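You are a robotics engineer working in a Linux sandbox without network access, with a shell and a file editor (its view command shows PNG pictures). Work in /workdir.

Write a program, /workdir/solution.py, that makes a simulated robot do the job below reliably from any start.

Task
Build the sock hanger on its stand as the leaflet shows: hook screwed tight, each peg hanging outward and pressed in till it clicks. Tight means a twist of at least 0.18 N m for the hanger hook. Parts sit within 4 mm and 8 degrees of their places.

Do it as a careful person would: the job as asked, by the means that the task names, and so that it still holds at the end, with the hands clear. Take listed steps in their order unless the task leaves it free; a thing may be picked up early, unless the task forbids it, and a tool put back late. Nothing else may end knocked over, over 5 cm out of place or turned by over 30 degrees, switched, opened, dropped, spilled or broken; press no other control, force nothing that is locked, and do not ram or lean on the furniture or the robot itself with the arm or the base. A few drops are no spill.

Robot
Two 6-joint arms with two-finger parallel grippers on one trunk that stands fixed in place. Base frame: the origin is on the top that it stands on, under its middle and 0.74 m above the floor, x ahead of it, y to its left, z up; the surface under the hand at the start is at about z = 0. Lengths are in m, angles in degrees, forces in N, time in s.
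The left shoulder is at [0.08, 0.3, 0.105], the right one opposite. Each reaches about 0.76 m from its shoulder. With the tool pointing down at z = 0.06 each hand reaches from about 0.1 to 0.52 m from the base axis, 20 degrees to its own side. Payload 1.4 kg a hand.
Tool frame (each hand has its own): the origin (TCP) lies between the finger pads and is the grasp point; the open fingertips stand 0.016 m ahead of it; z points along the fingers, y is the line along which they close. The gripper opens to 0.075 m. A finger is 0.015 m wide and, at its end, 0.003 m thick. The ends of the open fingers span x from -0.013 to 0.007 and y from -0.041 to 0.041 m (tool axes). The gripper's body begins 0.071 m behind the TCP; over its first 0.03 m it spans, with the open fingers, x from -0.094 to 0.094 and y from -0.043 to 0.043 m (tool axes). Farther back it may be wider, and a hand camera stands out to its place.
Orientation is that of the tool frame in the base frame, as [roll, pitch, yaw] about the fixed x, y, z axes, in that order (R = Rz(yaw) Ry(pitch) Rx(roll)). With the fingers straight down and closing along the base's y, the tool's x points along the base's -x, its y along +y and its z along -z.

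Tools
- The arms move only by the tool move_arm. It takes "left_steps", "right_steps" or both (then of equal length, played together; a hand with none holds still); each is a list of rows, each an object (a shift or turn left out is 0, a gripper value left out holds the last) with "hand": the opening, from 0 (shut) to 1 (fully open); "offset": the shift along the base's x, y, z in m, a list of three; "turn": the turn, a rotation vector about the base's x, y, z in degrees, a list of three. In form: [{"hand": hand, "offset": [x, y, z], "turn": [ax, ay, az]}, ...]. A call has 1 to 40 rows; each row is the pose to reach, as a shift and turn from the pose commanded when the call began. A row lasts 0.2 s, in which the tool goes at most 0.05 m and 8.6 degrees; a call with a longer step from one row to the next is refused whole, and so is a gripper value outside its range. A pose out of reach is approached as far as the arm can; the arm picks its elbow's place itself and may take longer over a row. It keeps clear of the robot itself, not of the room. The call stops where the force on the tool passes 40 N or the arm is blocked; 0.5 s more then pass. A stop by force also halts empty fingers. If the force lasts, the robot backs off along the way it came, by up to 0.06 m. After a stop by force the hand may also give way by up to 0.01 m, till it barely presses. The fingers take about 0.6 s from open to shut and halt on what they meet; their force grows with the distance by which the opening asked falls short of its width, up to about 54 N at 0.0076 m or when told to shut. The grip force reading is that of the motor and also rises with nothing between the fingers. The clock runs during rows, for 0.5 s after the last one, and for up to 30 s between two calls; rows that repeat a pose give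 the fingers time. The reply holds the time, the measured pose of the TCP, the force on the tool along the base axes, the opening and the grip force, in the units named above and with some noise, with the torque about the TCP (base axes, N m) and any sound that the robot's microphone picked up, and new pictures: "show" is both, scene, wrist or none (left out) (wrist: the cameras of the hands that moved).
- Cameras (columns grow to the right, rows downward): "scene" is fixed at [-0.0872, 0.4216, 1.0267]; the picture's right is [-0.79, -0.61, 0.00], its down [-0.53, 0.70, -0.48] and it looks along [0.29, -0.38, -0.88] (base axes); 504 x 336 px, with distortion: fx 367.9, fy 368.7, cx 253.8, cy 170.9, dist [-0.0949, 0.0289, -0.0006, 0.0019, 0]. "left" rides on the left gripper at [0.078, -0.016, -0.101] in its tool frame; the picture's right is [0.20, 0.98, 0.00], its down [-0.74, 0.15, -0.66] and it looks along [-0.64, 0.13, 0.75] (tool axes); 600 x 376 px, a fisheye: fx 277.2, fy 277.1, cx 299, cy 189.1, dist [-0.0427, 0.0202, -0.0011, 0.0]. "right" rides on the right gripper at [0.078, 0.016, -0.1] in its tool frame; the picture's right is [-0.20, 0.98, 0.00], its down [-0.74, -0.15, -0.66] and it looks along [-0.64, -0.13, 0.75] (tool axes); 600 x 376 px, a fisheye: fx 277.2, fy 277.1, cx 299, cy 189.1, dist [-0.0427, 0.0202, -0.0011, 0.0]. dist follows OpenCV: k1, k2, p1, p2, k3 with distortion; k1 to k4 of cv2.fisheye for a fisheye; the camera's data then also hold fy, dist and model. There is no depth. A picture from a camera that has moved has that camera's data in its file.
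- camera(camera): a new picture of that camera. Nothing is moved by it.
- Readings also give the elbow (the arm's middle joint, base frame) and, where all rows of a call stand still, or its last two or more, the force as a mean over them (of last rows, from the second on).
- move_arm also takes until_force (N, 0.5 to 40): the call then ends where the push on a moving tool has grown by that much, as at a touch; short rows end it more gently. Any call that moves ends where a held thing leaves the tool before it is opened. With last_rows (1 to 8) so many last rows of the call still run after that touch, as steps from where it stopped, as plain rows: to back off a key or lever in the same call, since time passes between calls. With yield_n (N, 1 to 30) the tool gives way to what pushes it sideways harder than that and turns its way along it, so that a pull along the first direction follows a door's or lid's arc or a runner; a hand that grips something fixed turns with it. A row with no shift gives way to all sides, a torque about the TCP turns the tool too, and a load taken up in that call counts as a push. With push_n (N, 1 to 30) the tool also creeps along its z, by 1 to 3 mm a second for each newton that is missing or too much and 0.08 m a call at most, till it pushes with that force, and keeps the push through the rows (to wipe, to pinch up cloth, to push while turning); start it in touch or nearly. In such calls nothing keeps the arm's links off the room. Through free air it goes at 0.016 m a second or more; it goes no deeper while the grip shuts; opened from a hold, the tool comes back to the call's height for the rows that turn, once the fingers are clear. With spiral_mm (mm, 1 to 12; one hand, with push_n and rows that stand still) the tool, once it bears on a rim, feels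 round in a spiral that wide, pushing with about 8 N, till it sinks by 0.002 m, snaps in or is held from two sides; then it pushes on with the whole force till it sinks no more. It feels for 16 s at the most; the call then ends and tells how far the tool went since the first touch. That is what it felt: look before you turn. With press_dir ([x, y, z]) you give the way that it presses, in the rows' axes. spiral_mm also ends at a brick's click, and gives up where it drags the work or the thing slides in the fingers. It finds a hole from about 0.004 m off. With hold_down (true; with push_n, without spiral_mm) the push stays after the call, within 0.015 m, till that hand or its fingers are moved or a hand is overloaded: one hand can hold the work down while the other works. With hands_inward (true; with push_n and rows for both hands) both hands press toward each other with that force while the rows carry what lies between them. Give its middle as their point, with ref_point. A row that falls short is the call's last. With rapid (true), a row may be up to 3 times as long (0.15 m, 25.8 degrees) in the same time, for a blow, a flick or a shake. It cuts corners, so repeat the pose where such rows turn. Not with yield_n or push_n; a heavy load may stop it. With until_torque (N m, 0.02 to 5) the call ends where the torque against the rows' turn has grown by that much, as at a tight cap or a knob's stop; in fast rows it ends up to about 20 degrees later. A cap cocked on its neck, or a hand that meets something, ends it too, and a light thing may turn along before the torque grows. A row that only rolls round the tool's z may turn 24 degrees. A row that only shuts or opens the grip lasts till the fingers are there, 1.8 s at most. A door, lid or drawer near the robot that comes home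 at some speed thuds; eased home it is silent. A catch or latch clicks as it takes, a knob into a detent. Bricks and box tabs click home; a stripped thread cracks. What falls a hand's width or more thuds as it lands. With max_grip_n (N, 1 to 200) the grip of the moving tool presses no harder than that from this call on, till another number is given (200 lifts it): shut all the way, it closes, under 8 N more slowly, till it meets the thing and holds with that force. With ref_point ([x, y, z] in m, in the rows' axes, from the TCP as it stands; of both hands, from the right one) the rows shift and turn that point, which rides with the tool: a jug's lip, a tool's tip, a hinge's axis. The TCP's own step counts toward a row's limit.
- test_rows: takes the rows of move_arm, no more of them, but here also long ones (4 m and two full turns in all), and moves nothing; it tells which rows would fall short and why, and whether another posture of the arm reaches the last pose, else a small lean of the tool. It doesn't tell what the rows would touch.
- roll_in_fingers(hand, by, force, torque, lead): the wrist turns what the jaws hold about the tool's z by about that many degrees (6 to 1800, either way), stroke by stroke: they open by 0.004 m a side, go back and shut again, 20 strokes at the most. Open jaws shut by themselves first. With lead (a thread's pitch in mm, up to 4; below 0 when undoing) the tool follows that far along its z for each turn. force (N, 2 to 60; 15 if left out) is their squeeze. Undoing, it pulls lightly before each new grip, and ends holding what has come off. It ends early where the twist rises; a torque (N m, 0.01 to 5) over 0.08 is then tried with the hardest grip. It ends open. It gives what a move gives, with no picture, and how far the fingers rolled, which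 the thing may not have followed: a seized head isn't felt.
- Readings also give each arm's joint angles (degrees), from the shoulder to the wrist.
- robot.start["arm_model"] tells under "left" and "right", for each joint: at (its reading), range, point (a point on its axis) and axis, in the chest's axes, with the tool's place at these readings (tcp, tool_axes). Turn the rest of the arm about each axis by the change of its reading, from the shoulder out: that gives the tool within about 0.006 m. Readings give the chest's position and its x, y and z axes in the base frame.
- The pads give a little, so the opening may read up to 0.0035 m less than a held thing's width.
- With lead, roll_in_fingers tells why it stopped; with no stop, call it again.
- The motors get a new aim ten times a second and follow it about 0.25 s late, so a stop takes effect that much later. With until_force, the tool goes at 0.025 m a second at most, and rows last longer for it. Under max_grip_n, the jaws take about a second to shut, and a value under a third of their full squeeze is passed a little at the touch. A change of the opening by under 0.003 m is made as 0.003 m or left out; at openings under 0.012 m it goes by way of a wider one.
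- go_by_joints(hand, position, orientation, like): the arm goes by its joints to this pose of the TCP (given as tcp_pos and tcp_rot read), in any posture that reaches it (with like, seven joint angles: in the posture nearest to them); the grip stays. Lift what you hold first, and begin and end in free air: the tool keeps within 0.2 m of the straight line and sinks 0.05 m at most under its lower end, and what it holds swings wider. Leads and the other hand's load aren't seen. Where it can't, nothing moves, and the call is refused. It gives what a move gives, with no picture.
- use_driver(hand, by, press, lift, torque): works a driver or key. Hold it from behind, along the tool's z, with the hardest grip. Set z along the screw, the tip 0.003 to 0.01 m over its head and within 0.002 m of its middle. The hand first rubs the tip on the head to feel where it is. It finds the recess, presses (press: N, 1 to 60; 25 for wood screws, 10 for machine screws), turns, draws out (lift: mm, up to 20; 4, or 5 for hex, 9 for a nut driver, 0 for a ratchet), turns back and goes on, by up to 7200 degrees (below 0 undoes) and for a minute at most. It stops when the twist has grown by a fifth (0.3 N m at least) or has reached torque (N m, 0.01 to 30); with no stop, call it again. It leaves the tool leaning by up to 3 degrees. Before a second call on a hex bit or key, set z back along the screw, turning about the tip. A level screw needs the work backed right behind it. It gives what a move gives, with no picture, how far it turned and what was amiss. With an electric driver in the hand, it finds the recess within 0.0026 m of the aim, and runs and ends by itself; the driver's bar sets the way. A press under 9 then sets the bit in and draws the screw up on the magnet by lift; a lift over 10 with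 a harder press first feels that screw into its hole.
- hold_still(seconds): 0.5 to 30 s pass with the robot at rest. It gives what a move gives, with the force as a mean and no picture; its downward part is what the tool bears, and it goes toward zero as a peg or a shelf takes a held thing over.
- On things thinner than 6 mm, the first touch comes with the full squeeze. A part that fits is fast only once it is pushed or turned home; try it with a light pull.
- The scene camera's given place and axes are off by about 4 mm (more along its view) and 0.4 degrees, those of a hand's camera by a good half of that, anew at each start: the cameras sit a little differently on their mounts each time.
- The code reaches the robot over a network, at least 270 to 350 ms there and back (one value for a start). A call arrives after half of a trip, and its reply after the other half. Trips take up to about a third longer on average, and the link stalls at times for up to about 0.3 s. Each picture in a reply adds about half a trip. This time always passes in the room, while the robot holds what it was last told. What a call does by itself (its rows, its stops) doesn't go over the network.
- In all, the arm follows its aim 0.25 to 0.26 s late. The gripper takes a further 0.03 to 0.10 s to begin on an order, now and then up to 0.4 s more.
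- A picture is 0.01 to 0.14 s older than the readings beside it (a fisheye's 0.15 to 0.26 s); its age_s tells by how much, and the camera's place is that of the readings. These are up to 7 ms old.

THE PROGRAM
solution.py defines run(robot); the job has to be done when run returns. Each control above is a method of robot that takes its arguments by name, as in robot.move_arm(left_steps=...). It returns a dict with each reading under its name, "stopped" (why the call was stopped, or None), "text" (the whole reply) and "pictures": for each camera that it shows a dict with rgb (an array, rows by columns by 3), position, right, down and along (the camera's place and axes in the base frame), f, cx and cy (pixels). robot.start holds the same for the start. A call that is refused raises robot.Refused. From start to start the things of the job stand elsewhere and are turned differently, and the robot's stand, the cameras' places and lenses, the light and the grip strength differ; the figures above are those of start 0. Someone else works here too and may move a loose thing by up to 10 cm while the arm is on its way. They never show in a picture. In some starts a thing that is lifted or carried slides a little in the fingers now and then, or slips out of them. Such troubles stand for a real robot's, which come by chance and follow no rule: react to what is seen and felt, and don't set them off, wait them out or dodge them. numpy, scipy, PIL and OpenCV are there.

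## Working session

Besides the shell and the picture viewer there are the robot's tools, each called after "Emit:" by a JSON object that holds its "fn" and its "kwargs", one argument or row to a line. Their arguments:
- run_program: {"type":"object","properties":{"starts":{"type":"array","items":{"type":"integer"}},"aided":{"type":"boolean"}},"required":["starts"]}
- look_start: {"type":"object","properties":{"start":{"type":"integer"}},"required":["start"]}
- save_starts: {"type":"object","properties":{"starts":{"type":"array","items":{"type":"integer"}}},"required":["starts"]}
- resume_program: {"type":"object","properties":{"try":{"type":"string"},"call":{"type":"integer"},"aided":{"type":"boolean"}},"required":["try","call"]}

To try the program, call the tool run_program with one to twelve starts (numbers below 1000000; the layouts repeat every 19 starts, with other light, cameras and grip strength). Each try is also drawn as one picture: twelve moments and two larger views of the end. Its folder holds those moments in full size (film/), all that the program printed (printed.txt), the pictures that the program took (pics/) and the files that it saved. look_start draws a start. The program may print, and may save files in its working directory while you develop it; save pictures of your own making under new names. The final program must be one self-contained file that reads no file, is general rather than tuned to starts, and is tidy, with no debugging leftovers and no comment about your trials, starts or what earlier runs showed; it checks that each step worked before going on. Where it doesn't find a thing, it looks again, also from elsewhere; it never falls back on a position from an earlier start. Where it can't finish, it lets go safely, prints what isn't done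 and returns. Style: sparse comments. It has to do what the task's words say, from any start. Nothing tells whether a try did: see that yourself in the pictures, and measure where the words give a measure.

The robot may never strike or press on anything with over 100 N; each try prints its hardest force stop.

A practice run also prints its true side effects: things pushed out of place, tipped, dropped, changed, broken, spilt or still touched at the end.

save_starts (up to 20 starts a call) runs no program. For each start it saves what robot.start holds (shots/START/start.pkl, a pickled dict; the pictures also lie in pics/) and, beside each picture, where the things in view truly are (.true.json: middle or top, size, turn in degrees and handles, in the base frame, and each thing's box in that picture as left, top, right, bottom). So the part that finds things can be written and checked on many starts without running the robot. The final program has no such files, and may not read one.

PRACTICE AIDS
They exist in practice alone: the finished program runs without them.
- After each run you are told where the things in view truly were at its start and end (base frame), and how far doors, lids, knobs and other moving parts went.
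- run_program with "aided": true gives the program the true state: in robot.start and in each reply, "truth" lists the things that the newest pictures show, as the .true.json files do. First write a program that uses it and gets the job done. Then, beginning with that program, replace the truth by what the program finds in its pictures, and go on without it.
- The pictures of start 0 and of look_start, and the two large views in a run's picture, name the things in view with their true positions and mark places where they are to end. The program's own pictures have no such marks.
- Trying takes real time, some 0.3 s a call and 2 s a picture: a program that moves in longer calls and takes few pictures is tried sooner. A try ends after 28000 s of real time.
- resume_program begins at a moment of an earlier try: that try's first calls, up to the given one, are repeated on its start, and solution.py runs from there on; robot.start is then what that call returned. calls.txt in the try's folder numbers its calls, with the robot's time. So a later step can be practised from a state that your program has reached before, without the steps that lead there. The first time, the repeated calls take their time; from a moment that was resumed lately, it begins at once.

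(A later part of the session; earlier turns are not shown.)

```bash
cd /workdir && cat src/i_world.py src/j_plan.py src/k_skills.py
```

```text
# ---------------------------------------------------------------- what stands where

ON_TABLE = doubt(8, 8, 0.15, 0.1, 0.1, 10)


def on_table(spots):
    return (spots[:, 0] > 0.0) & (spots[:, 0] < 0.75) & (np.abs(spots[:, 1]) < 0.8)


class Thing:
    """A part or a fixture. While it is held, T is its pose in the tool's frame."""

    def __init__(self, shape, T, kind=None, cov=None):
        self.shape, self.T, self.kind, self.cov = shape, T, kind, cov
        self.built, self.racked, self.grasp, self.hand = False, False, None, None
        self.sure, self.tried = 0.0, []

    def middle(self):
        return apply(self.T, self.shape.middle)

    def hold(self):
        """Its grasp as it really is."""
        grasp = copy.copy(self.grasp)
        grasp.T = inv(self.T)
        return grasp

    def body(self, cov):
        """For fitting; the doubt is along upright axes through its middle."""
        return Body(self.shape, self.T, cov, pivot=inv(self.T) @ flat(*self.middle(), yaw_of(self.T)))


class World:
    def __init__(self, hands):
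        self.hands, self.things = hands, []
        self.stand = self.leaflet = self.rack = None
        self.sides = np.array([-0.42, 0.42])

    def of(self, kind, built=None):
        return [t for t in self.things if t.kind is kind and built in (None, t.built)]

    def fixtures(self):
        return [t for t in (self.stand, self.leaflet, self.rack) if t]

    def standing(self, but=()):
        return [t for t in self.fixtures() + self.things if t.hand is None and t not in but]

    def blockers(self, but=()):
        return [Body(t.shape, t.T) for t in self.standing(but)]

    def mask_robot(self, view, camera, hands):
        view.free[view.cover([(s, inv(camera) @ T) for h in hands for s, T in h.links()], 1)] = 0

    def find_sides(self, view):
        """How far the table is seen to go to the right and to the left; a wall may stand there."""
        x, y = np.mgrid[0.0:0.7:0.01, -1.0:1.0:0.005]
        uv = view.project(apply(inv(view.T), np.stack([x, y, 0 * x], -1)))
        r, g, b = np.log(view.sample(view.soft, uv) + 6).transpose(2, 0, 1)
        free = view.is_free(uv)
        middle = free & (np.abs(y) < 0.3) & (x < 0.45)
        wood = free & (np.abs(r - b - np.median((r - b)[middle])) < 0.15) & (np.abs(r - g - np.median((r - g)[middle])) < 0.07)
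        table = y[0][wood.sum(0) >= np.maximum(5, 0.35 * free.sum(0))]
        if len(table):
            self.sides = np.array([min(self.sides[0], table.min()), max(self.sides[1], table.max())])

    def scan(self, view, eye, shape, places, yaws, cov, tries=4):
        """The best fit of something that stands on the table at one of many places."""
        use = np.flatnonzero(shape.N1[:, 2] + shape.N2[:, 2] > (0.3 if shape is STAND else -2))
        use = use[::1 + len(use) // 90]
        M, found = inv(eye.T) @ batch_poses(np.c_[places, np.zeros((len(places), 4))]), []
        for yaw in yaws:
            R = rot(UP * yaw)
            gain = nearness(view, M, shape.P[use] @ R.T, shape.along[use] @ R.T, None, 2.0)
            for _ in range(tries):
                k = np.argmax(gain)
                found.append((gain[k], flat(*places[k], 0, yaw)))
                gain[norm(places - places[k], axis=1) < 0.02] = 0
        bodies = [Body(shape, T, cov) for _, T in sorted(found, key=lambda f: -f[0])[:2 * tries]]
        body = max(bodies, key=lambda b: search(view, eye, [b], b, self.blockers(), count=60, rounds=5, blur=3))
        body.prior = body.T.copy()
        refine(view, eye, [body], self.blockers())
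        return body

    def find_fixtures(self, view, eye):
        def grid(x0, x1, y0, y1, step):
            return np.mgrid[x0:x1:step, y0:y1:step].reshape(2, -1).T

        if not self.stand:
            body = self.scan(view, eye, STAND, grid(0.2, 0.62, -0.45, 0.5, 0.007), np.array([0, 30, -30]) * DEG,
                             doubt(6, 6, 0.1, 0.01, 0.01, 12))
            if body.score < 0.55:
                return
            self.stand = Thing(STAND, flat(*body.T[:2, 3], 0, wrap(yaw_of(body.T), 90 * DEG)))
        x, y = self.stand.T[:2, 3]
        if not self.leaflet:
            body = self.scan(view, eye, LEAFLET, grid(x + 0.08, x + 0.3, y - 0.25, y + 0.25, 0.005),
                             np.arange(-15, 16, 2) * DEG, doubt(4, 4, 0.1, 0.01, 0.01, 1.5))
            if body.score < 0.4:
                return
            self.leaflet = Thing(LEAFLET, flat(*body.T[:2, 3], 0, yaw_of(body.T)), cov=doubt(3, 3, 0.1, 0.1, 0.1, 0.7))
        if not self.rack:
            self.find_rack(view, eye)

    def unexplained(self, view, eye, colour, but=()):
        """The pixels of a colour that nothing known accounts for."""
        known = [(t.shape, t.T) for t in self.standing(but) if t.shape.colour == colour or t is self.leaflet]
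        known += [(t.shape, t.hand.T @ t.T) for t in self.things if t.hand]
        return (view.colour(colour) > 0.5) & (view.free > 0) & ~view.cover([(s, inv(eye.T) @ T) for s, T in known], 2)

    def find_rack(self, view, eye):
        v, u = np.nonzero(self.unexplained(view, eye, "yellow"))
        spots = view.on_level(eye.T, np.c_[u, v], 0.055)[:, :2] if len(u) else np.zeros((0, 2))
        spots = spots[on_table(spots)]
        if len(spots) < 60:
            return
        shapes = [(RACK, np.eye(4)), (HOOK, HOOK_ON_RACK)] + [(PEG, L) for L in PEGS_IN_RACK]
        middle, cov = shift(0.05, 0.075, 0), doubt(20, 30, 0.1, 0.01, 0.01, 7)
        bodies = [Body(shapes, flat(*np.median(spots, 0), 0, yaw) @ inv(middle), cov, pivot=middle)
                  for yaw in np.arange(0, 360, 15) * DEG]
        body = max(bodies, key=lambda b: search(view, eye, [b], b, count=80, rounds=3, blur=3))
        body.prior = body.T.copy()
        search(view, eye, [body], body, cov=doubt(6, 25, 0.1, 0.01, 0.01, 3), blur=3)
        if refine(view, eye, [body]) > 0.35:
            self.rack = Thing(RACK, flat(*body.T[:2, 3], 0, yaw_of(body.T)), cov=doubt(4, 4, 0.1, 0.1, 0.1, 1))
            for shape, L in shapes[1:]:
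                self.things.append(Thing(shape, self.rack.T @ L, PEGS if shape is PEG else HOOKS))
                self.things[-1].racked, self.things[-1].sure = True, 0.8

    def judge(self, view, eye, body, blob, blockers):
        """How well a fitted body explains a patch of colour and the edges in it, and how much of it shows."""
        whole = view.cover(body.placed(eye))
        own = whole & (view.free > 0)
        drawn = np.ones(blob.shape, np.uint8)
        for part in edge_points(view, eye, [body], blockers)[0]:
            u, v = np.rint(part[2]).astype(int).T
            drawn[v, u] = 0
        near = cv2.distanceTransform(drawn, cv2.DIST_L2, 3)
        edges = view.edge_pixels() & (cv2.dilate(blob.astype(np.uint8), np.ones((3, 3))) > 0) & (view.free > 0)
        explained = np.mean(near[edges] < 3) if edges.any() else 0.0
        match = (body.score * explained * (own & blob).sum() / max(1, (own | blob).sum())) ** (1 / 3)
        return match, (own & blob).sum() / max(1, whole.sum())

    def identify(self, view, eye, blob, kinds, but=()):
        """The part, lying in one of its resting poses, that fits a patch of colour best."""
        v, u = np.nonzero(blob)
        blockers, best = self.blockers(but), (0.0, None)
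        for kind in kinds:
            trials = []
            for rest in kind.rests:
                middle = apply(rest, kind.shape.middle)
                spots = view.on_level(eye.T, np.c_[u, v], middle[2])[:, :2]
                centre = spots.mean(0)
                pixel = norm(np.r_[centre, 0] - eye.T[:3, 3]) / view.f[0]
                if not on_table(centre[None])[0] or not 0.3 < norm(spots - centre, axis=1).max() / kind.shape.radius < 2.2:
                    continue
                for yaw in np.arange(0, kind.period + 1e-6 if rest is kind.rests[0] else 7, 15 * DEG)[:24]:
                    thing = Thing(kind.shape, flat(*centre, 0, yaw) @ shift(-middle[0], -middle[1], 0) @ rest, kind)
                    body = thing.body(ON_TABLE)
                    trials.append((search(view, eye, [body], body, count=40, rounds=3, blur=max(2.0, 0.004 / pixel)), thing, body))
            for _, thing, body in sorted(trials, key=lambda t: -t[0])[:5]:
                body.prior = body.T.copy()
                search(view, eye, [body], body, blockers, doubt(3, 3, 0.15, 0.1, 0.1, 4), count=60, rounds=5, blur=3)
                refine(view, eye, [body], blockers, reaches=(3, 2))
                match, shown = self.judge(view, eye, body, blob, blockers)
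                if match > best[0]:
                    thing.T, thing.sure = body.T, match * min(1.0, shown + 0.15)
                    best = match, thing
        return best[1] if best[0] > 0.6 else None

    def discover(self, view, eye):
        """Adds the parts that show in a picture and are missing or only guessed at so far."""
        still = Body([], eye.T)
        for colour in ("blue", "teal", "yellow"):
            kinds = [k for k in KINDS if k.shape.colour == colour and sum(t.sure > 0.7 for t in self.of(k)) < k.count]
            guessed = [t for t in self.things if t.kind in kinds and t.sure <= 0.7]
            n, labels, stats, _ = cv2.connectedComponentsWithStats(self.unexplained(view, still, colour, guessed).astype(np.uint8))
            for k in sorted(range(1, n), key=lambda k: -stats[k, 4])[:12]:
                thing = self.identify(view, still, labels == k, kinds, guessed) if stats[k, 4] >= 25 else None
                if thing:
                    self.add(thing)

    def add(self, thing):
        same = [t for t in self.things if t.shape.colour == thing.shape.colour and t.hand is None
                and (Obstacles([(t.shape, t.T)]).gap([(thing.shape, thing.T)]) < 0 or norm(t.middle() - thing.middle()) < 0.02)]
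        if all(t.sure < thing.sure and not t.built for t in same):
            self.things = [t for t in self.things if t not in same] + [thing]
            if len(self.of(thing.kind)) > thing.kind.count:
                self.things.remove(min(self.of(thing.kind, False), key=lambda t: t.sure))

    def missing(self):
        return [kind for kind in KINDS if len(self.of(kind)) < kind.count]

    def complete(self):
        return all(sum(t.sure > 0.7 for t in self.of(k)) == k.count for k in KINDS)


# ---------------------------------------------------------------- planning

ARMS_APART = 0.115


def obstacles(world, hand, but=(), other=True):
    placed = [(t.shape, t.T) for t in world.standing(but)] + [(MAST, np.eye(4))]
    for h in world.hands:
        placed.append((POST, pose((*h.chain.base[:2], 0))))
        if other and h is not hand:
            placed += h.links()
    return Obstacles(placed, world.sides + [0.01, -0.01])


def strain(hand, T, opening, around, rise, caution=1.0):
    """The cost of working at T and of rising straight from it; None if the arm can't or the hand would touch."""
    room = hand.room(T)
    if room < 4 * DEG * caution:
        return None
    room = min(room, hand.room(raised(T, rise)))
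    if room < 2 * DEG * caution or lowest(hand.shapes(T, opening)[2:]) < 0.005 + 0.003 * caution:
        return None
    gap = 0.012
    for dz in (0, rise / 2, rise):
        shapes = hand.shapes(raised(T, dz), opening)
        gap = min(around.gap(shapes[2:], gap + 0.003, 0.005) - 0.003, around.gap(shapes[:2], gap - 0.005, -0.002) + 0.005)
        if gap < 0.004 + 0.0016 * caution:
            return None
    return 1.5 * max(0, 1 - room / (12 * DEG)) + 2 * (1 - gap / 0.012)


def lifted(hand, q, dz):
    """Joint angles that hold the tool higher, leaning it outward as far as that takes."""
    T, _, axes = hand.chain.frames(q)
    for lean in range(0, 61, 10):
        up = hand.chain.solve(pose(T[:3, 3] + dz * UP, rot(-axes[1] * lean * DEG) @ T[:3, :3]))
        if hand.chain.room(up) > 2 * DEG:
            return up
    return None


def route(hand, goal, around, opening, bones, margin=0.022):
    """Joint angles to pass through from where the hand is to the goal, keeping clear of everything."""
    def where(q):
        return hand.corrected(hand.chain.tool(q), q)[0]

    def clearance(T, need):
        shapes = hand.shapes(T, opening) + ([(hand.thing.shape, T @ hand.thing.T)] if hand.thing else [])
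        return min(lowest(shapes), around.gap(shapes, need + 0.001, need - 0.001))

    def size(d):
        return norm(d * [0.4, 0.4, 0.35, 0.2, 0.2, 0.12], axis=-1)

    def passable(q):
        own = hand.bones(q)
        if cdist(own, bones).min() < apart or around.off_walls(own[:, 1]) < 0.045:
            return False
        T = where(q)
        need = min([margin] + [gap - 0.002 + 0.25 * norm(T[:3, 3] - E[:3, 3]) for E, gap in ends])
        return clearance(T, need) >= need

    def free(a, b):
        n = int(size(b - a) / 0.015) + 2
        return all(passable(a + (b - a) * k / n) for k in sorted(range(1, n), key=lambda k: -(k & -k)))

    nodes = [np.clip(hand.q, hand.chain.lo, hand.chain.hi), goal]
    ends, apart = [], min([ARMS_APART] + [cdist(hand.bones(q), bones).min() - 0.005 for q in nodes])
    for T in map(where, nodes):
        shapes = hand.shapes(T, opening) + ([(hand.thing.shape, T @ hand.thing.T)] if hand.thing else [])
        ends.append((T, min(lowest(shapes), around.gap(shapes, margin, -1))))
    checked = {}
    for batch in range(8):
        if batch == 0:
            more = [lifted(hand, nodes[0] + s * (goal - nodes[0]), dz) for s in (0, 0.5, 1) for dz in (0.03, 0.07, 0.12, 0.18)]
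        else:
            more = [lifted(hand, nodes[0] + RANDOM.choice([0, 1, RANDOM.random()]) * (goal - nodes[0])
                           + RANDOM.standard_normal(6) * RANDOM.uniform(3, 15) * DEG, RANDOM.uniform(0, 0.16)) for _ in range(20)]
        nodes += [q for q in more if q is not None and passable(q)]
        Q = np.array(nodes)
        cost = size(Q[:, None] - Q[None]) + 0.01
        for (i, j), ok in checked.items():
            cost[i, j] = cost[j, i] = cost[i, j] * ok
        for _ in range(60):
            length, before = dijkstra(cost, indices=0, return_predecessors=True)
            if np.isinf(length[1]):
                break
            path = [1]
            while path[-1]:
                path.append(before[path[-1]])
            for i, j in (sorted(pair) for pair in zip(path, path[1:])):
                if (i, j) not in checked:
                    checked[i, j] = free(nodes[i], nodes[j])
                if not checked[i, j]:
                    cost[i, j] = cost[j, i] = 0
                    break
            else:
                return [nodes[i] for i in path[::-1]]
    raise Trouble("no free way for the arm")


# ---------------------------------------------------------------- looking, travelling, picking up

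JOSTLED = doubt(0.3, 0.3, 0.05, 0.05, 0.05, 0.5)
IN_HAND = doubt(1.5, 0.5, 1.5, 0.6, 3, 0.8)
SLID = doubt(5, 0.7, 5, 1, 10, 1.5)
PLAY = doubt(1, 1, 0.2, 0.2, 0.2, 1.2)
SEATED = doubt(1, 1, 1.5, 1.5, 1.5, 1.5)
WIDE_OPEN = 0.055


class Skills:
    def __init__(self, robot):
        self.robot = robot
        self.hands = [Hand(robot, name) for name in HANDS]
        self.world, self.busy, self.seen = World(self.hands), None, None

    def other(self, hand):
        return self.hands[hand is self.hands[0]]

    def look(self, hand, reply=None, focus=None, spread=ON_TABLE):
        """Fits what is known to a picture of a hand's camera. Returns the bodies by thing."""
        world = self.world
        if reply is None or hand.name not in reply["pictures"]:
            reply = self.robot.camera(camera=hand.name)
        view, eye = hand.view(reply), hand.eye()
        world.mask_robot(view, eye.T, [self.other(hand)])

        def shows(thing):
            X = apply(inv(eye.T), thing.middle())
            return norm(X) < 0.3 + 2 * thing.shape.radius and X[2] > 0.4 * norm(X) - thing.shape.radius

        def known():
            bodies = {t: t.body(t.cov + JOSTLED if t.built else t.cov) for t in shown
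                      if (t.built or t.kind is None) and t is not focus}
            for t in shown:
                if t.racked and t is not focus and world.rack in bodies:
                    bodies[t] = Body(t.shape, t.T, doubt(1, 1, 0.3, 1, 1, 1.5), weight=0.5)
            if hand.thing:
                bodies[hand.thing] = Body(hand.thing.shape, inv(hand.mount) @ hand.thing.T, IN_HAND, True, inv(hand.thing.T))
            return bodies, [Body(t.shape, t.T) for t in shown if t not in bodies and t is not focus]

        shown = [t for t in world.standing() if shows(t)]
        bodies, blockers = known()
        anchors = [b for t, b in bodies.items() if t is not world.leaflet]
        unsure = math.sqrt(np.trace(eye.cov[:3, :3]) + 0.12 ** 2 * np.trace(eye.cov[3:, 3:]))
        if unsure > 0.002:
            tries = []
            for _ in range(3 if unsure > 0.006 else 1):
                eye.T = eye.prior.copy()
                tries.append((search(view, eye, anchors, eye, blockers, blur=min(8.0, 2 + 700 * unsure)), eye.T))
            value, eye.T = max(tries, key=lambda t: t[0])
            if value < 0.45:
                eye.T = eye.prior.copy()
        if world.of(HOOKS, True) and world.stand in bodies:
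            self.follow_hanger(view, eye, bodies)
            bodies, blockers = known()
        rest = list(bodies.values()) + blockers
        if focus:
            body = bodies[focus] = self.find(view, eye, focus, rest, spread, min(unsure, 0.01))
        if hand.thing:
            body = bodies[hand.thing]
            others = [b for b in rest if b is not body]
            if search(view, eye, [body], body, others, count=150, rounds=7, blur=5) < 0.62:
                search(view, eye, [body], body, others, SLID, blur=10)
                body.prior = body.T.copy()
            body.prior = blend(body.prior, body.T, 0.5)
        refine(view, eye, list(bodies.values()), blockers)
        if any(b.score > 0.45 and b.seen > 30 for b in bodies.values() if not b.held):
            hand.learn(eye)
        for t, b in bodies.items():
            if b.score > 0.45 and b.seen > 25 and b.cov is not None:
                if t is world.rack:
                    for part in world.things:
                        if part.racked and part not in bodies:
                            part.T = b.T @ inv(t.T) @ part.T
                t.T = hand.mount @ b.T if b.held else b.T
                if t.built or t.kind is None:
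                    t.cov = b.left + doubt(0.1, 0.1, 0.02, 0.02, 0.02, 0.05)
        self.seen = view, eye
        return bodies

    def follow_hanger(self, view, eye, bodies):
        """The hanger has some play in the stand; moves all its parts by what a picture shows of that."""
        stand, parts = self.world.stand, [t for t in self.world.things if t.built and t.hand is None]
        firm = [t for t in parts if t.kind in (ARMS, COVERS)]
        whole = Body([(t.shape, t.T) for t in firm], np.eye(4), PLAY, pivot=raised(stand.T, 0.09))
        others = [b for t, b in bodies.items() if t not in firm and t is not stand]
        if search(view, eye, [whole], whole, others + [bodies[stand]], count=100, rounds=5, blur=4) > 0.4:
            refine(view, eye, [whole, bodies[stand]], others, reaches=(3, 2))
        if whole.score > 0.5 and whole.seen > 80:
            for t in parts:
                t.T = whole.T @ t.T
        self.whole = whole

    def find(self, view, eye, thing, blockers, spread, unsure):
        """Searches round where a thing was; an arm is also tried end for end."""
        starts = [thing.T]
        if thing.kind is ARMS and not thing.built and thing.sure < 1:
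            starts.append(pose(thing.middle()) @ flat(0, 0, 0, math.pi) @ pose(-thing.middle()) @ thing.T)
        best = None
        for T in starts:
            body = Thing(thing.shape, T).body(spread)
            cov = spread + doubt(*[400 * unsure] * 3, *[100 * unsure] * 3)
            value = search(view, eye, [body], body, blockers, cov, blur=8 if spread[0, 0] > 1e-5 else 4)
            if best is None or value > best[0]:
                best = value, body
        body = best[1]
        d = body.off() * [1, 1, 0, 0, 0, 1]
        body.prior = nudge(body.prior @ body.pivot, d) @ inv(body.pivot)
        return body

    def travel(self, hand, T, opening=None, picture=False, but=()):
        """To a true pose, round everything that is known."""
        read, q = hand.reach(T)
        if hand.chain.room(q) < 0:
            raise Trouble("a place is out of reach")
        span = hand.width() if opening is None else max(opening, hand.opening)
        other = self.other(hand)
        path = route(hand, q, obstacles(self.world, hand, but), span, other.bones(other.q))
        poses, fix = [], inv(hand.chain.tool(hand.q)) @ hand.read
        for a, b in zip(path, path[1:]):
            track = [hand.chain.tool(a + (b - a) * s) @ fix for s in np.linspace(0, 1, 9)]
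            d = np.array([between(A, B) for A, B in zip(track, track[1:])])
            n = int(8 * max(norm(d[:, :3], axis=1).max() / 0.04, norm(d[:, 3:], axis=1).max() / (7.5 * DEG))) + 1
            shares = np.r_[0.4, np.arange(1, n + 1) + 0.2, n + 0.8] / (n + 1)
            poses += [hand.chain.tool(a + (b - a) * s) @ fix for s in list(shares) + [1]]
        hand.trim[:] = 0
        poses[-1] = read
        rows = []
        for P in poses:
            rows += hand.steps(P, 0.048, 8.4 * DEG, rows[-1] if rows else None)
        reply = hand.send(rows, opening, picture)
        if reply["stopped"]:
            raise Trouble(f"the {hand.name} arm was stopped: {reply['stopped']}")
        hand.sent, hand.drift = blend(hand.sent, hand.read, hand.drift), max(0.1, hand.drift / (1 + hand.drift))
        return reply

    def park(self, hand, azimuth=65):
        """Folds an arm up, high and pointing to its own side as far as the wall allows."""
        walls = Obstacles([], self.world.sides)
        for way in np.arange(azimuth, -40, -5) * DEG * np.sign(hand.chain.base[1]):
            T = pose(hand.chain.base * [1, 1, 0] + rot(UP * way) @ (0.2, 0, 0.3), aim(way, 47 * DEG))
            if walls.gap(hand.shapes(T, STROKE), 0.05) > 0.045:
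                break
        if norm(hand.miss(T)) > 0.03:
            self.travel(hand, T)

    def glance(self):
        reply = self.robot.camera(camera="scene")
        view = View(reply["pictures"]["scene"])
        eye = Body([], view.T)
        self.world.mask_robot(view, view.T, self.hands)
        self.world.find_sides(view)
        self.world.find_fixtures(view, eye)
        if self.world.leaflet:
            self.world.discover(view, eye)

    def survey(self):
        for azimuth in (None, 75, 20, -15):
            if azimuth is not None:
                for hand in self.hands:
                    self.park(hand, azimuth)
            self.glance()
            if self.world.complete():
                return

    def vantage(self, hand, spot, turn=0.0, heights=(0.15, 0.19, 0.23)):
        """A pose from which a hand's camera looks down on a spot of the table, or None."""
        way, around = math.atan2(*(spot[:2] - hand.chain.base[:2])[::-1]), obstacles(self.world, hand)
        for back, tilt in ((0.03, 10), (0.03, 22), (0.07, 22), (0.12, 30), (0.2, 40), (-0.03, 5)):
            for height in heights:
                T = pose(np.r_[spot[:2], height] - rot(UP * way) @ (back, 0, 0), aim(way + turn, tilt * DEG))
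                if hand.room(T) > 5 * DEG and around.gap(hand.shapes(T, STROKE), 0.035) > 0.03:
                    return T
        return None

    def get_bearings(self, hand):
        """Pictures of a fixture from a few sides, from which the filter learns the arm's error."""
        spots = [self.world.stand.middle(), self.world.rack.middle()]
        spot = spots[int(norm((spots[0] - hand.chain.base)[:2]) > 0.55)]
        for turn, height in ((0, 0.2), (45, 0.17), (-45, 0.17)):
            T = self.vantage(hand, spot, turn * DEG, [height])
            if T is not None:
                reply = self.travel(hand, T, STROKE if turn == 0 else WIDE_OPEN, picture=True)
                hand.find_fingers(reply)
                self.scan(hand, reply)

    def inspect(self, spot, turn=0.0):
        """Looks for missing parts round a spot, with the nearer hand."""
        for hand in sorted(self.hands, key=lambda h: norm(h.chain.base[:2] - spot[:2]) - 0.1 * (h is self.busy)):
            T = self.vantage(hand, spot, turn * DEG)
            if T is not None:
                self.use(hand)
                return self.scan(hand, self.travel(hand, T, STROKE, picture=True))

    def scan(self, hand, reply=None):
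        self.look(hand, reply)
        self.world.discover(*self.seen)

    def hunt(self, centre):
        """Looks for missing parts: where one last was, from farther off, and then all over the table."""
        ring = [centre[:2] + offset for offset in circle(0.11, 4, phase=45 * DEG)]
        table = [np.array([x, y]) for x in (0.2, 0.42) for y in np.arange(self.world.sides[0] + 0.15, self.world.sides[1], 0.2)]
        table.sort(key=lambda spot: norm(spot - centre[:2]))
        looks = [(self.scan, self.busy), (self.inspect, centre), (self.glance,), (self.inspect, centre, 50),
                 (self.inspect, centre, -50), (self.survey,)] + [(self.inspect, spot) for spot in ring + table]
        for look, *args in looks:
            if self.world.missing():
                with contextlib.suppress(Trouble):
                    look(*args)

    def use(self, hand):
        self.busy = hand
        self.park(self.other(hand))

    def pick(self, hand, thing, grasp):
        hover = thing.kind.hover
        for _ in range(3):
            reply = self.travel(hand, self.above(hand, thing.T @ grasp.T, hover), max(WIDE_OPEN, grasp.open), picture=True)
            before = thing.T
            self.locate(hand, thing, reply, ON_TABLE)
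            if strain(hand, thing.T @ grasp.T, grasp.open, obstacles(self.world, hand, [thing]), thing.kind.lift, 0.2) is None:
                raise Trouble(f"the {thing.kind.name} lies otherwise than it seemed")
            moved = between(before @ grasp.T, thing.T @ grasp.T)
            if norm(moved[:3]) < 0.02 and norm(moved[3:]) < 15 * DEG:
                break
        hand.go(self.above(hand, thing.T @ grasp.T, 0.7 * hover), opening=grasp.open)
        reply = hand.go(raised(thing.T @ grasp.T, 0.006), step=0.008, picture=True)
        self.locate(hand, thing, reply, doubt(2, 2, 0.15, 0.1, 0.1, 2))
        hand.settle(thing.T @ grasp.T, (1.2, 1.2, 1.2), tries=4)
        offset = between(grasp.T, inv(thing.T) @ hand.T) * [1, 0, 1, 0, 1, 0]
        hand.grip(0.0)
        if abs(hand.opening - grasp.width + 0.001) > 0.003:
            hand.grip(grasp.open)
            hand.go(self.above(hand, hand.T, hover))
            raise Lost(thing, "was missed by the fingers")
        hand.take(thing, grasp, inv(nudge(grasp.T, offset)))
        return hand.go(self.above(hand, hand.T, thing.kind.lift), step=0.008)

    def above(self, hand, T, height):
        """As far above a pose as asked, or as the arm gets."""
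        for share in (1, 0.85, 0.7, 0.55, 0.4):
            if hand.room(raised(T, share * height)) > 1.5 * DEG:
                break
        return raised(T, share * height)

    def locate(self, hand, thing, reply, spread):
        body = self.look(hand, reply, thing, spread)[thing]
        if body.score < 0.5 or body.seen < 25:
            raise Lost(thing, "is not where it was")
        thing.sure, thing.cov = 1.0, body.left
```

```bash
cd /workdir && cat src/l_choose.py src/m_job.py src/n_fasten.py
```

```text
# ---------------------------------------------------------------- choosing what goes where, and with which hand

DETOUR = 8.0


class Planner:
    """Costs of picking and placing one kind of part, in the world as it stands. Goals are (pose, cost) pairs."""

    def __init__(self, world, kind, caution=1.0):
        self.world, self.kind, self.caution, self.known = world, kind, caution, {}
        self.ways = [(hand, grasp) for grasp in kind.grasps for hand in world.hands]

    def cost(self, hand, grasp, T, rise, but=None):
        if (hand, but) not in self.known:
            self.known[hand, but] = obstacles(self.world, hand, [but], False)
        key = hand, grasp, but, T.tobytes()
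            c = strain(hand, T @ grasp.T, grasp.open, self.known[hand, but], rise, self.caution)
            self.known[key] = math.inf if c is None else c + 0.2 * abs(hand.chain.solve(T @ grasp.T)[5])

    def picking(self, hand, grasp, thing):
        again = sum(h is hand and g.name[:2] == grasp.name[:2] for h, g in thing.tried)
        return self.cost(hand, grasp, thing.T, self.kind.lift, thing) + again

    def placing(self, hand, grasp, goals, but=None):
        best = math.inf, None
        for k, (T, extra) in enumerate(goals):
            if extra < best[0]:
                best = min(best, (extra + self.cost(hand, grasp, T, self.kind.entry + 0.007, but), k), key=lambda b: b[0])
        return best

    def direct(self, thing, goals):
        best, but = (math.inf, None, None), thing if thing.T[2, 3] > 0.065 else None
        for hand, grasp in self.ways:
            if grasp.cost >= best[0]:
                break
            c = grasp.cost + self.picking(hand, grasp, thing)
            if c < best[0]:
                c += self.placing(hand, grasp, goals, but)[0]
                best = min(best, (c, hand, grasp), key=lambda b: b[0])
        return best

    def best_ways(self, cost, count):
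        found = []
        for hand, grasp in self.ways:
            if len(found) >= count and grasp.cost > sorted(f[0] for f in found)[count - 1]:
                break
            found.append((grasp.cost + cost(hand, grasp), hand, grasp))
        return sorted((f for f in found if f[0] < math.inf), key=lambda f: f[0])[:count]

    def spots(self, thing, rests):
        """Free places on the table, the nearest to the way from the part to the stand first."""
        kind, start = self.kind, (thing.hand.T @ thing.T if thing.hand else thing.T)[:2, 3]
        places = np.mgrid[0.12:0.5:0.035, -0.5:0.55:0.035].reshape(2, -1).T
        length = norm(places - start, axis=1) + norm(places - self.world.stand.T[:2, 3], axis=1)
        around = obstacles(self.world, None, [thing], False)
        for place in places[np.argsort(length)]:
            if around.gap([(ROOM, shift(*place, 0))], 0.01) > 0.001:
                for rest in rests:
                    centred = shift(*(apply(rest, kind.shape.middle) * [-1, -1, 0])) @ rest
                    for yaw in np.arange(0, max(kind.period, 0.1) if rest is kind.rests[0] else 6.2, 20 * DEG):
                        T = flat(*place, 0, yaw) @ centred
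                        if around.gap([(kind.shape, T)], 0.026) > 0.025:
                            yield T

    def relay(self, thing, firsts, goals):
        """Where to set a part down so that a second grasp can take it to a goal."""
        seconds = self.best_ways(lambda hand, grasp: self.placing(hand, grasp, goals, thing)[0], 16)
        best, found = (math.inf, None, None, None), 0

        def cheapest(ways, T):
            out = math.inf, None, None
            for c, hand, grasp in ways:
                if c < out[0]:
                    out = min(out, (c + self.cost(hand, grasp, T, self.kind.lift, thing), hand, grasp), key=lambda b: b[0])
            return out

        for rest in self.kind.rests:
            def usable(ways):
                return [w for w in ways if (rest @ w[2].T)[2, 2] < -0.3 and abs((rest @ w[2].T)[2, 1]) < 0.3]

            ones, twos = usable(firsts), usable(seconds)
            for T in self.spots(thing, [rest]) if ones and twos else ():
                second = cheapest(twos, T)[0]
                if second < best[0]:
                    first, hand, grasp = cheapest(ones, T)
                    found += first < math.inf
                    best = min(best, (first + second, hand, grasp, T), key=lambda b: b[0])
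                found += 0.02 * (found > 0)
                if found > 20:
                    break
            if found:
                break
        return best

    def next_move(self, things, slots, busy):
        """The part, hand, grasp and slot to go on with, and where to set the part down on the way, if need be."""
        plans = [[self.direct(t, goals) for goals in slots.values()] for t in things]
        costs = np.minimum(DETOUR, [[p[0] for p in row] for row in plans])
        pairs = list(zip(*linear_sum_assignment(costs)))

        def urgency(pair):
            near = norm((things[pair[0]].middle() - self.world.stand.middle())[:2])
            return 100 * (costs[pair] >= DETOUR) + 0.3 * costs[pair] + 10 * min(near, 0.25) + (plans[pair[0]][pair[1]][1] is not busy)

        for i, j in sorted(pairs, key=urgency):
            thing, slot, (_, hand, grasp), spot = things[i], list(slots)[j], plans[i][j], None
            if hand is None:
                firsts = self.best_ways(lambda hand, grasp: self.picking(hand, grasp, thing), 16)
                _, hand, grasp, spot = self.relay(thing, firsts, slots[slot])
            if hand:
                return thing, hand, grasp, slot, spot
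        raise Trouble(f"no way to get the next {self.kind.name} to its place")


# ---------------------------------------------------------------- putting parts in their places

class Builder(Skills):
    def __init__(self, robot):
        super().__init__(robot)
        self.filled, self.twist, self.last_seen = {}, 0.0, np.array([0.3, 0.0, 0.0])

    def place(self, kind, slot):
        """Where a part belongs, going by the parts under it as they were last seen."""
        if kind is HUBS:
            return self.world.stand.T @ shift(0, 0, 0.070)
        hub = self.filled[HUBS, 0].T
        hub = flat(*hub[:3, 3], yaw_of(hub))
        if kind is ARMS:
            return hub @ flat(0, 0, 0.020, slot * 45 * DEG) @ shift(0.030, 0, 0)
        if kind is PEGS:
            arm = self.filled[ARMS, slot].T
            return flat(*apply(arm, (0.0905, 0, 0.0145)), yaw_of(arm))
        return hub @ shift(0, 0, 0.032 if kind is COVERS else 0.050)

    def variants(self, kind):
        """The ways in which a part may be offered to its place, with their costs."""
        if kind is PEGS:
            return [(np.eye(4), 0.0), (pose((-0.0004, 0, 0), rot((0, -5 * DEG, 0))), 2.0)]
        count, phase = {HUBS: (4, self.twist), COVERS: (12, 0), HOOKS: (24, 0)}.get(kind, (1, 0))
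        return [(flat(0, 0, 0, phase + k * 2 * math.pi / count), 0.0) for k in range(count)]

    def goals(self, kind, slot):
        return [(self.place(kind, slot) @ V, extra) for V, extra in self.variants(kind)]

    def seat(self, hand, place):
        """Lowers the held part into its place, or lifts it out again; place() tells where that now is."""
        thing = hand.thing
        kind = thing.kind

        def tool(dz):
            return raised(place() @ inv(thing.T), dz)

        def height(reply):
            self.look(hand, reply)
            return self.proud(hand, place())

        away = between(hand.T, tool(kind.entry))
        if norm(away[:3]) > 0.015 or norm(away[3:]) > 8 * DEG:
            height(self.travel(hand, self.above(hand, tool(kind.entry), 0.012), picture=True))
        height(hand.go(tool(kind.entry + 0.005), picture=True))
        hand.settle(tool(kind.entry + 0.004), (0.7, 0.7, 3), apply(thing.T, kind.tip))
        level, reach = kind.entry, 0.007
        for _ in range(8):
            target = tool(max(level - reach, kind.proud - 0.002))
            now = height(hand.go(target, 0.003, True, picture=True))
            if now > max(level - 0.002, kind.proud + 0.0015):
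                now = height(hand.wiggle(target, 0.002, apply(thing.T, kind.tip), 1.5 * DEG, picture=True))
            if now < kind.proud + 0.0015:
                return True
            if now > level - 0.002:
                break
            level, reach = now, 0.009
        hand.go(self.above(hand, tool(kind.entry), 0.009), 0.005)
        return False

    def fit(self, hand, slot):
        """Brings the held part home. The hub's square foot can't be seen, so it is tried both ways round."""
        kind = hand.thing.kind
        for _ in range(6 if kind is HUBS else 4):
            grasp, goals = hand.thing.hold(), self.goals(kind, slot)
            if kind is HOOKS:
                goals = [(T, abs(wrap(heading_of(T @ grasp.T) - self.bearing(hand) - 45 * DEG)) / (15 * DEG)) for T, _ in goals]
            choice = Planner(self.world, kind, 0.2).placing(hand, grasp, goals)[1]
            if choice is None:
                break
            variant = self.variants(kind)[choice][0]
            if self.seat(hand, lambda: self.place(kind, slot) @ variant):
                return
            self.twist = 45 * DEG - self.twist
        raise Trouble(f"the {kind.name} does not go in")

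    def proud(self, hand, place):
        tip = hand.thing.kind.tip
        return (apply(hand.T @ hand.thing.T, tip) - apply(place, tip))[2]

    def release(self, hand, spread=SEATED):
        """Lets go, rises and looks how the part has come to rest."""
        grasp = hand.thing.grasp
        hand.send([hand.read])
        thing = hand.let_go()
        hand.grip(grasp.open)
        reply = hand.go(self.above(hand, hand.T, 0.03), 0.01, picture=True)
        self.locate(hand, thing, reply, spread)
        return thing

    def set_down(self, hand, spot):
        thing = hand.thing
        self.look(hand, self.travel(hand, self.above(hand, spot @ inv(thing.T), 0.018), picture=True))
        T = spot @ inv(thing.T)
        hand.go(raised(T, 0.007))
        hand.settle(raised(T, 0.006), (3, 3, 2), tries=2)
        hand.go(raised(T, -0.004), 0.003, True)
        self.release(hand, doubt(2, 2, 1.5, 0.5, 0.5, 2))
        thing.T = thing.kind.rested(thing.T)

    def put_aside(self, hand):
        thing, planner = hand.thing, Planner(self.world, hand.thing.kind, 0.5)
        hand.go(self.above(hand, hand.T, 0.02))
        grasp = thing.hold()
        for spot in planner.spots(thing, thing.kind.rests):
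            if planner.cost(hand, grasp, spot, 0.03) < 2.5:
                return self.set_down(hand, spot)
        raise Trouble(f"no room to set the {thing.kind.name} down")

    def is_home(self, thing, slot):
        kind = thing.kind
        D = inv(self.place(kind, slot)) @ thing.T
        turned = kind in (ARMS, PEGS) and abs(yaw_of(D)) > 6 * DEG
        return norm(D[:2, 3]) < 0.003 and D[2, 3] < kind.proud + 0.003 and tilt_of(D) < 7 * DEG and not turned

    def step(self, kind):
        """Moves one part of a kind to its place, or to where it can be taken better."""
        slots = {k: self.goals(kind, k) for k in range(kind.count) if (kind, k) not in self.filled}
        thing, hand, grasp, slot, spot = Planner(self.world, kind).next_move(self.world.of(kind, False), slots, self.busy)
        thing.tried.append((hand, grasp))
        self.use(hand)
        self.pick(hand, thing, grasp)
        if spot is not None:
            return self.set_down(hand, spot)
        self.fit(hand, slot)
        if kind is HOOKS:
            self.start_thread(hand)
        self.release(hand)
        if not self.is_home(thing, slot):
            raise Trouble(f"the {kind.name} does not sit right")
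        thing.built, self.filled[kind, slot] = True, thing

    def persist(self, action, *args, tries=8):
        """Runs an action till it goes through, first freeing the hands and finding what is missing."""
        for left in range(tries)[::-1]:
            try:
                for hand in self.hands:
                    if hand.thing:
                        self.put_aside(hand)
                self.hunt(self.last_seen)
                if self.world.missing():
                    raise Trouble(f"a {self.world.missing()[0].name} can't be found")
                return action(*args)
            except Trouble as trouble:
                if isinstance(trouble, Lost):
                    self.world.things.remove(trouble.thing)
                    self.last_seen = trouble.thing.middle()
                if not left:
                    raise
                print(f"Trying again: {trouble}.")

    def build(self, kind):
        for _ in range(3 * kind.count + 2):
            if self.world.of(kind, False):
                self.persist(self.step, kind)
        if self.world.of(kind, False):
            raise Trouble(f"a {kind.name} could not be put in its place")

    def bearing(self, hand):
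        x, y = (self.world.stand.T[:3, 3] - hand.chain.base)[:2]
        return math.atan2(y, x)


# ---------------------------------------------------------------- screwing the hook on, pressing the pegs in

QUARTER = math.pi / 2
WRENCH = [hook_grasp(quarter, 50) for quarter in range(4)]
PITCH = 0.0015
PUSHES = [Grasp((0, 0, 0), heading, tilt, 0, lean_cost(tilt, 15), 0,
                shift(*(rot(UP * heading * DEG) @ (0.006 * math.cos(tilt * DEG) * np.sign(tilt + 1), 0, 0.0072))) @ shift(0.001, 0, 0))
          for heading in range(0, 360, 30) for tilt in range(-10, 71, 10)]
HOLDS = [Grasp(rot(UP * (heading + side) * DEG) @ (-27, 0, 3.8), heading, tilt, 0, lean_cost(tilt, 50) + abs(side) / 100, 0)
         for heading in range(0, 360, 15) for side in (0, 50, -50) for tilt in range(30, 81, 10)]


class Job(Builder):
    def start_thread(self, hand):
        """Gives the hook its first part turn, as far round as the hand gets."""
        T, centre = raised(hand.T, -0.0015), self.place(HOOKS, 0)[:3, 3]
        angle = 0.0
        while angle > -100 * DEG and hand.room(pose(centre) @ flat(0, 0, 0.012, angle - 10 * DEG) @ pose(-centre) @ T) > 3 * DEG:
            angle -= 10 * DEG
        hand.sweep(T, centre, angle)

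    def swing(self, hand, hook):
        """How far to either side of its bearing a hand can swing round the hook."""
        around, centre = obstacles(self.world, hand, [hook], False), hook.T[:3, 3]
        for half in range(0, 56, 4):
            for side in (1, -1):
                T = flat(*centre, self.bearing(hand) + side * half * DEG) @ WRENCH[0].T
                if hand.room(T) < 3 * DEG or around.gap(hand.shapes(T, STROKE)) < 0.008:
                    return (half - 4) * DEG
        return 52 * DEG

    def screw(self):
        """Quarter turns, gripping the ring by its faces and by its rim in turn."""
        hook = self.filled[HOOKS, 0]
        hand = max(self.hands, key=lambda h: (self.swing(h, hook), h is self.busy))
        high = self.bearing(hand) + self.swing(hand, hook)
        low = high - 100 * DEG
        self.use(hand)
        for stroke in range(40):
            heading = high - (high - yaw_of(hook.T)) % QUARTER
            grasp = WRENCH[round((heading - yaw_of(hook.T)) / QUARTER) % 4]
            T = flat(*hook.T[:3, 3], yaw_of(hook.T)) @ grasp.T
            picture = stroke % 3 == 0
            if stroke == 0:
                reply = self.travel(hand, T, STROKE, picture)
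            else:
                turn = wrap(heading - heading_of(hand.T))
                back = pose(hook.T[:3, 3]) @ flat(0, 0, 0, -turn) @ pose(-hook.T[:3, 3]) @ T
                reply = hand.sweep(back, hook.T[:3, 3], turn, opening=STROKE, picture=picture)
            if picture:
                self.locate(hand, hook, reply, doubt(1, 1, 1, 1.5, 1.5, 4 if stroke == 0 else 1.5))
                T = flat(*hook.T[:3, 3], yaw_of(hook.T)) @ grasp.T
                hand.settle(T, (1.2, 1.2, 3), tries=2)
            before = heading_of(hand.T)
            reply = hand.sweep(T, hook.T[:3, 3], low - heading, opening=grasp.width - 0.004, until_torque=0.2)
            turned = wrap(heading_of(hand.T) - before)
            hook.T = flat(*hook.T[:2, 3], hook.T[2, 3] + PITCH * turned / (2 * math.pi), yaw_of(hook.T) + turned)
            if self.stroke_done(hand, hook, grasp, reply):
                return

    def pushes(self, hand, slot):
        """The ways for a hand to press a peg: cost, grasp, and the hand's shapes and bones there."""
        peg, around, ways = self.filled[PEGS, slot], obstacles(self.world, hand, other=False), []
        for grasp in PUSHES:
            T = raised(flat(*peg.T[:3, 3], yaw_of(peg.T)) @ grasp.T, 0.003)
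            cost = strain(hand, T, 0.0, around, 0.015)
            if cost is not None:
                q = hand.chain.solve(T)
                ways.append((cost + grasp.cost + 0.3 * abs(q[5]), grasp, hand.shapes(T, 0.0), hand.bones(q)))
        return sorted(ways, key=lambda w: w[0])[:12]

    def plan_pressing(self, slots):
        """The hand to press, the pose in which the other holds the hanger down, and a grasp for each slot it can do."""
        best = (0.0, None)
        for hand in self.hands:
            holder, ways = self.other(hand), {slot: self.pushes(hand, slot) for slot in slots}
            around, holds = obstacles(self.world, holder, other=False), []
            for grasp in HOLDS if any(ways.values()) else ():
                T = self.place(COVERS, 0) @ grasp.T
                cost = strain(holder, raised(T, 0.003), 0.0, around, 0.02)
                if cost is not None:
                    holds.append((cost + grasp.cost, T))
            for cost, T in sorted(holds, key=lambda h: h[0])[:30]:
                body, bones, chosen = Obstacles(holder.shapes(T, 0.0)), holder.bones(holder.chain.solve(T)), {}
                for slot in slots:
                    for way in ways[slot]:
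                        if cdist(way[3], bones).min() > ARMS_APART and body.gap(way[2], 0.031, 0.03) > 0.03:
                            chosen[slot] = way
                            break
                worth = sum(10 - way[0] for way in chosen.values()) - cost
                if worth > best[0]:
                    best = worth, (hand, T, {slot: way[1] for slot, way in chosen.items()})
        if best[1] is None:
            raise Trouble("no way to press the last pegs")
        return best[1]

    def hold_down(self, hand, T):
        local = inv(self.place(COVERS, 0)) @ T
        self.look(hand, self.travel(hand, self.above(hand, T, 0.02), 0.0, picture=True))
        T = self.place(COVERS, 0) @ local
        hand.go(raised(T, 0.005))
        hand.go(raised(T, -0.007), 0.004, True)
```

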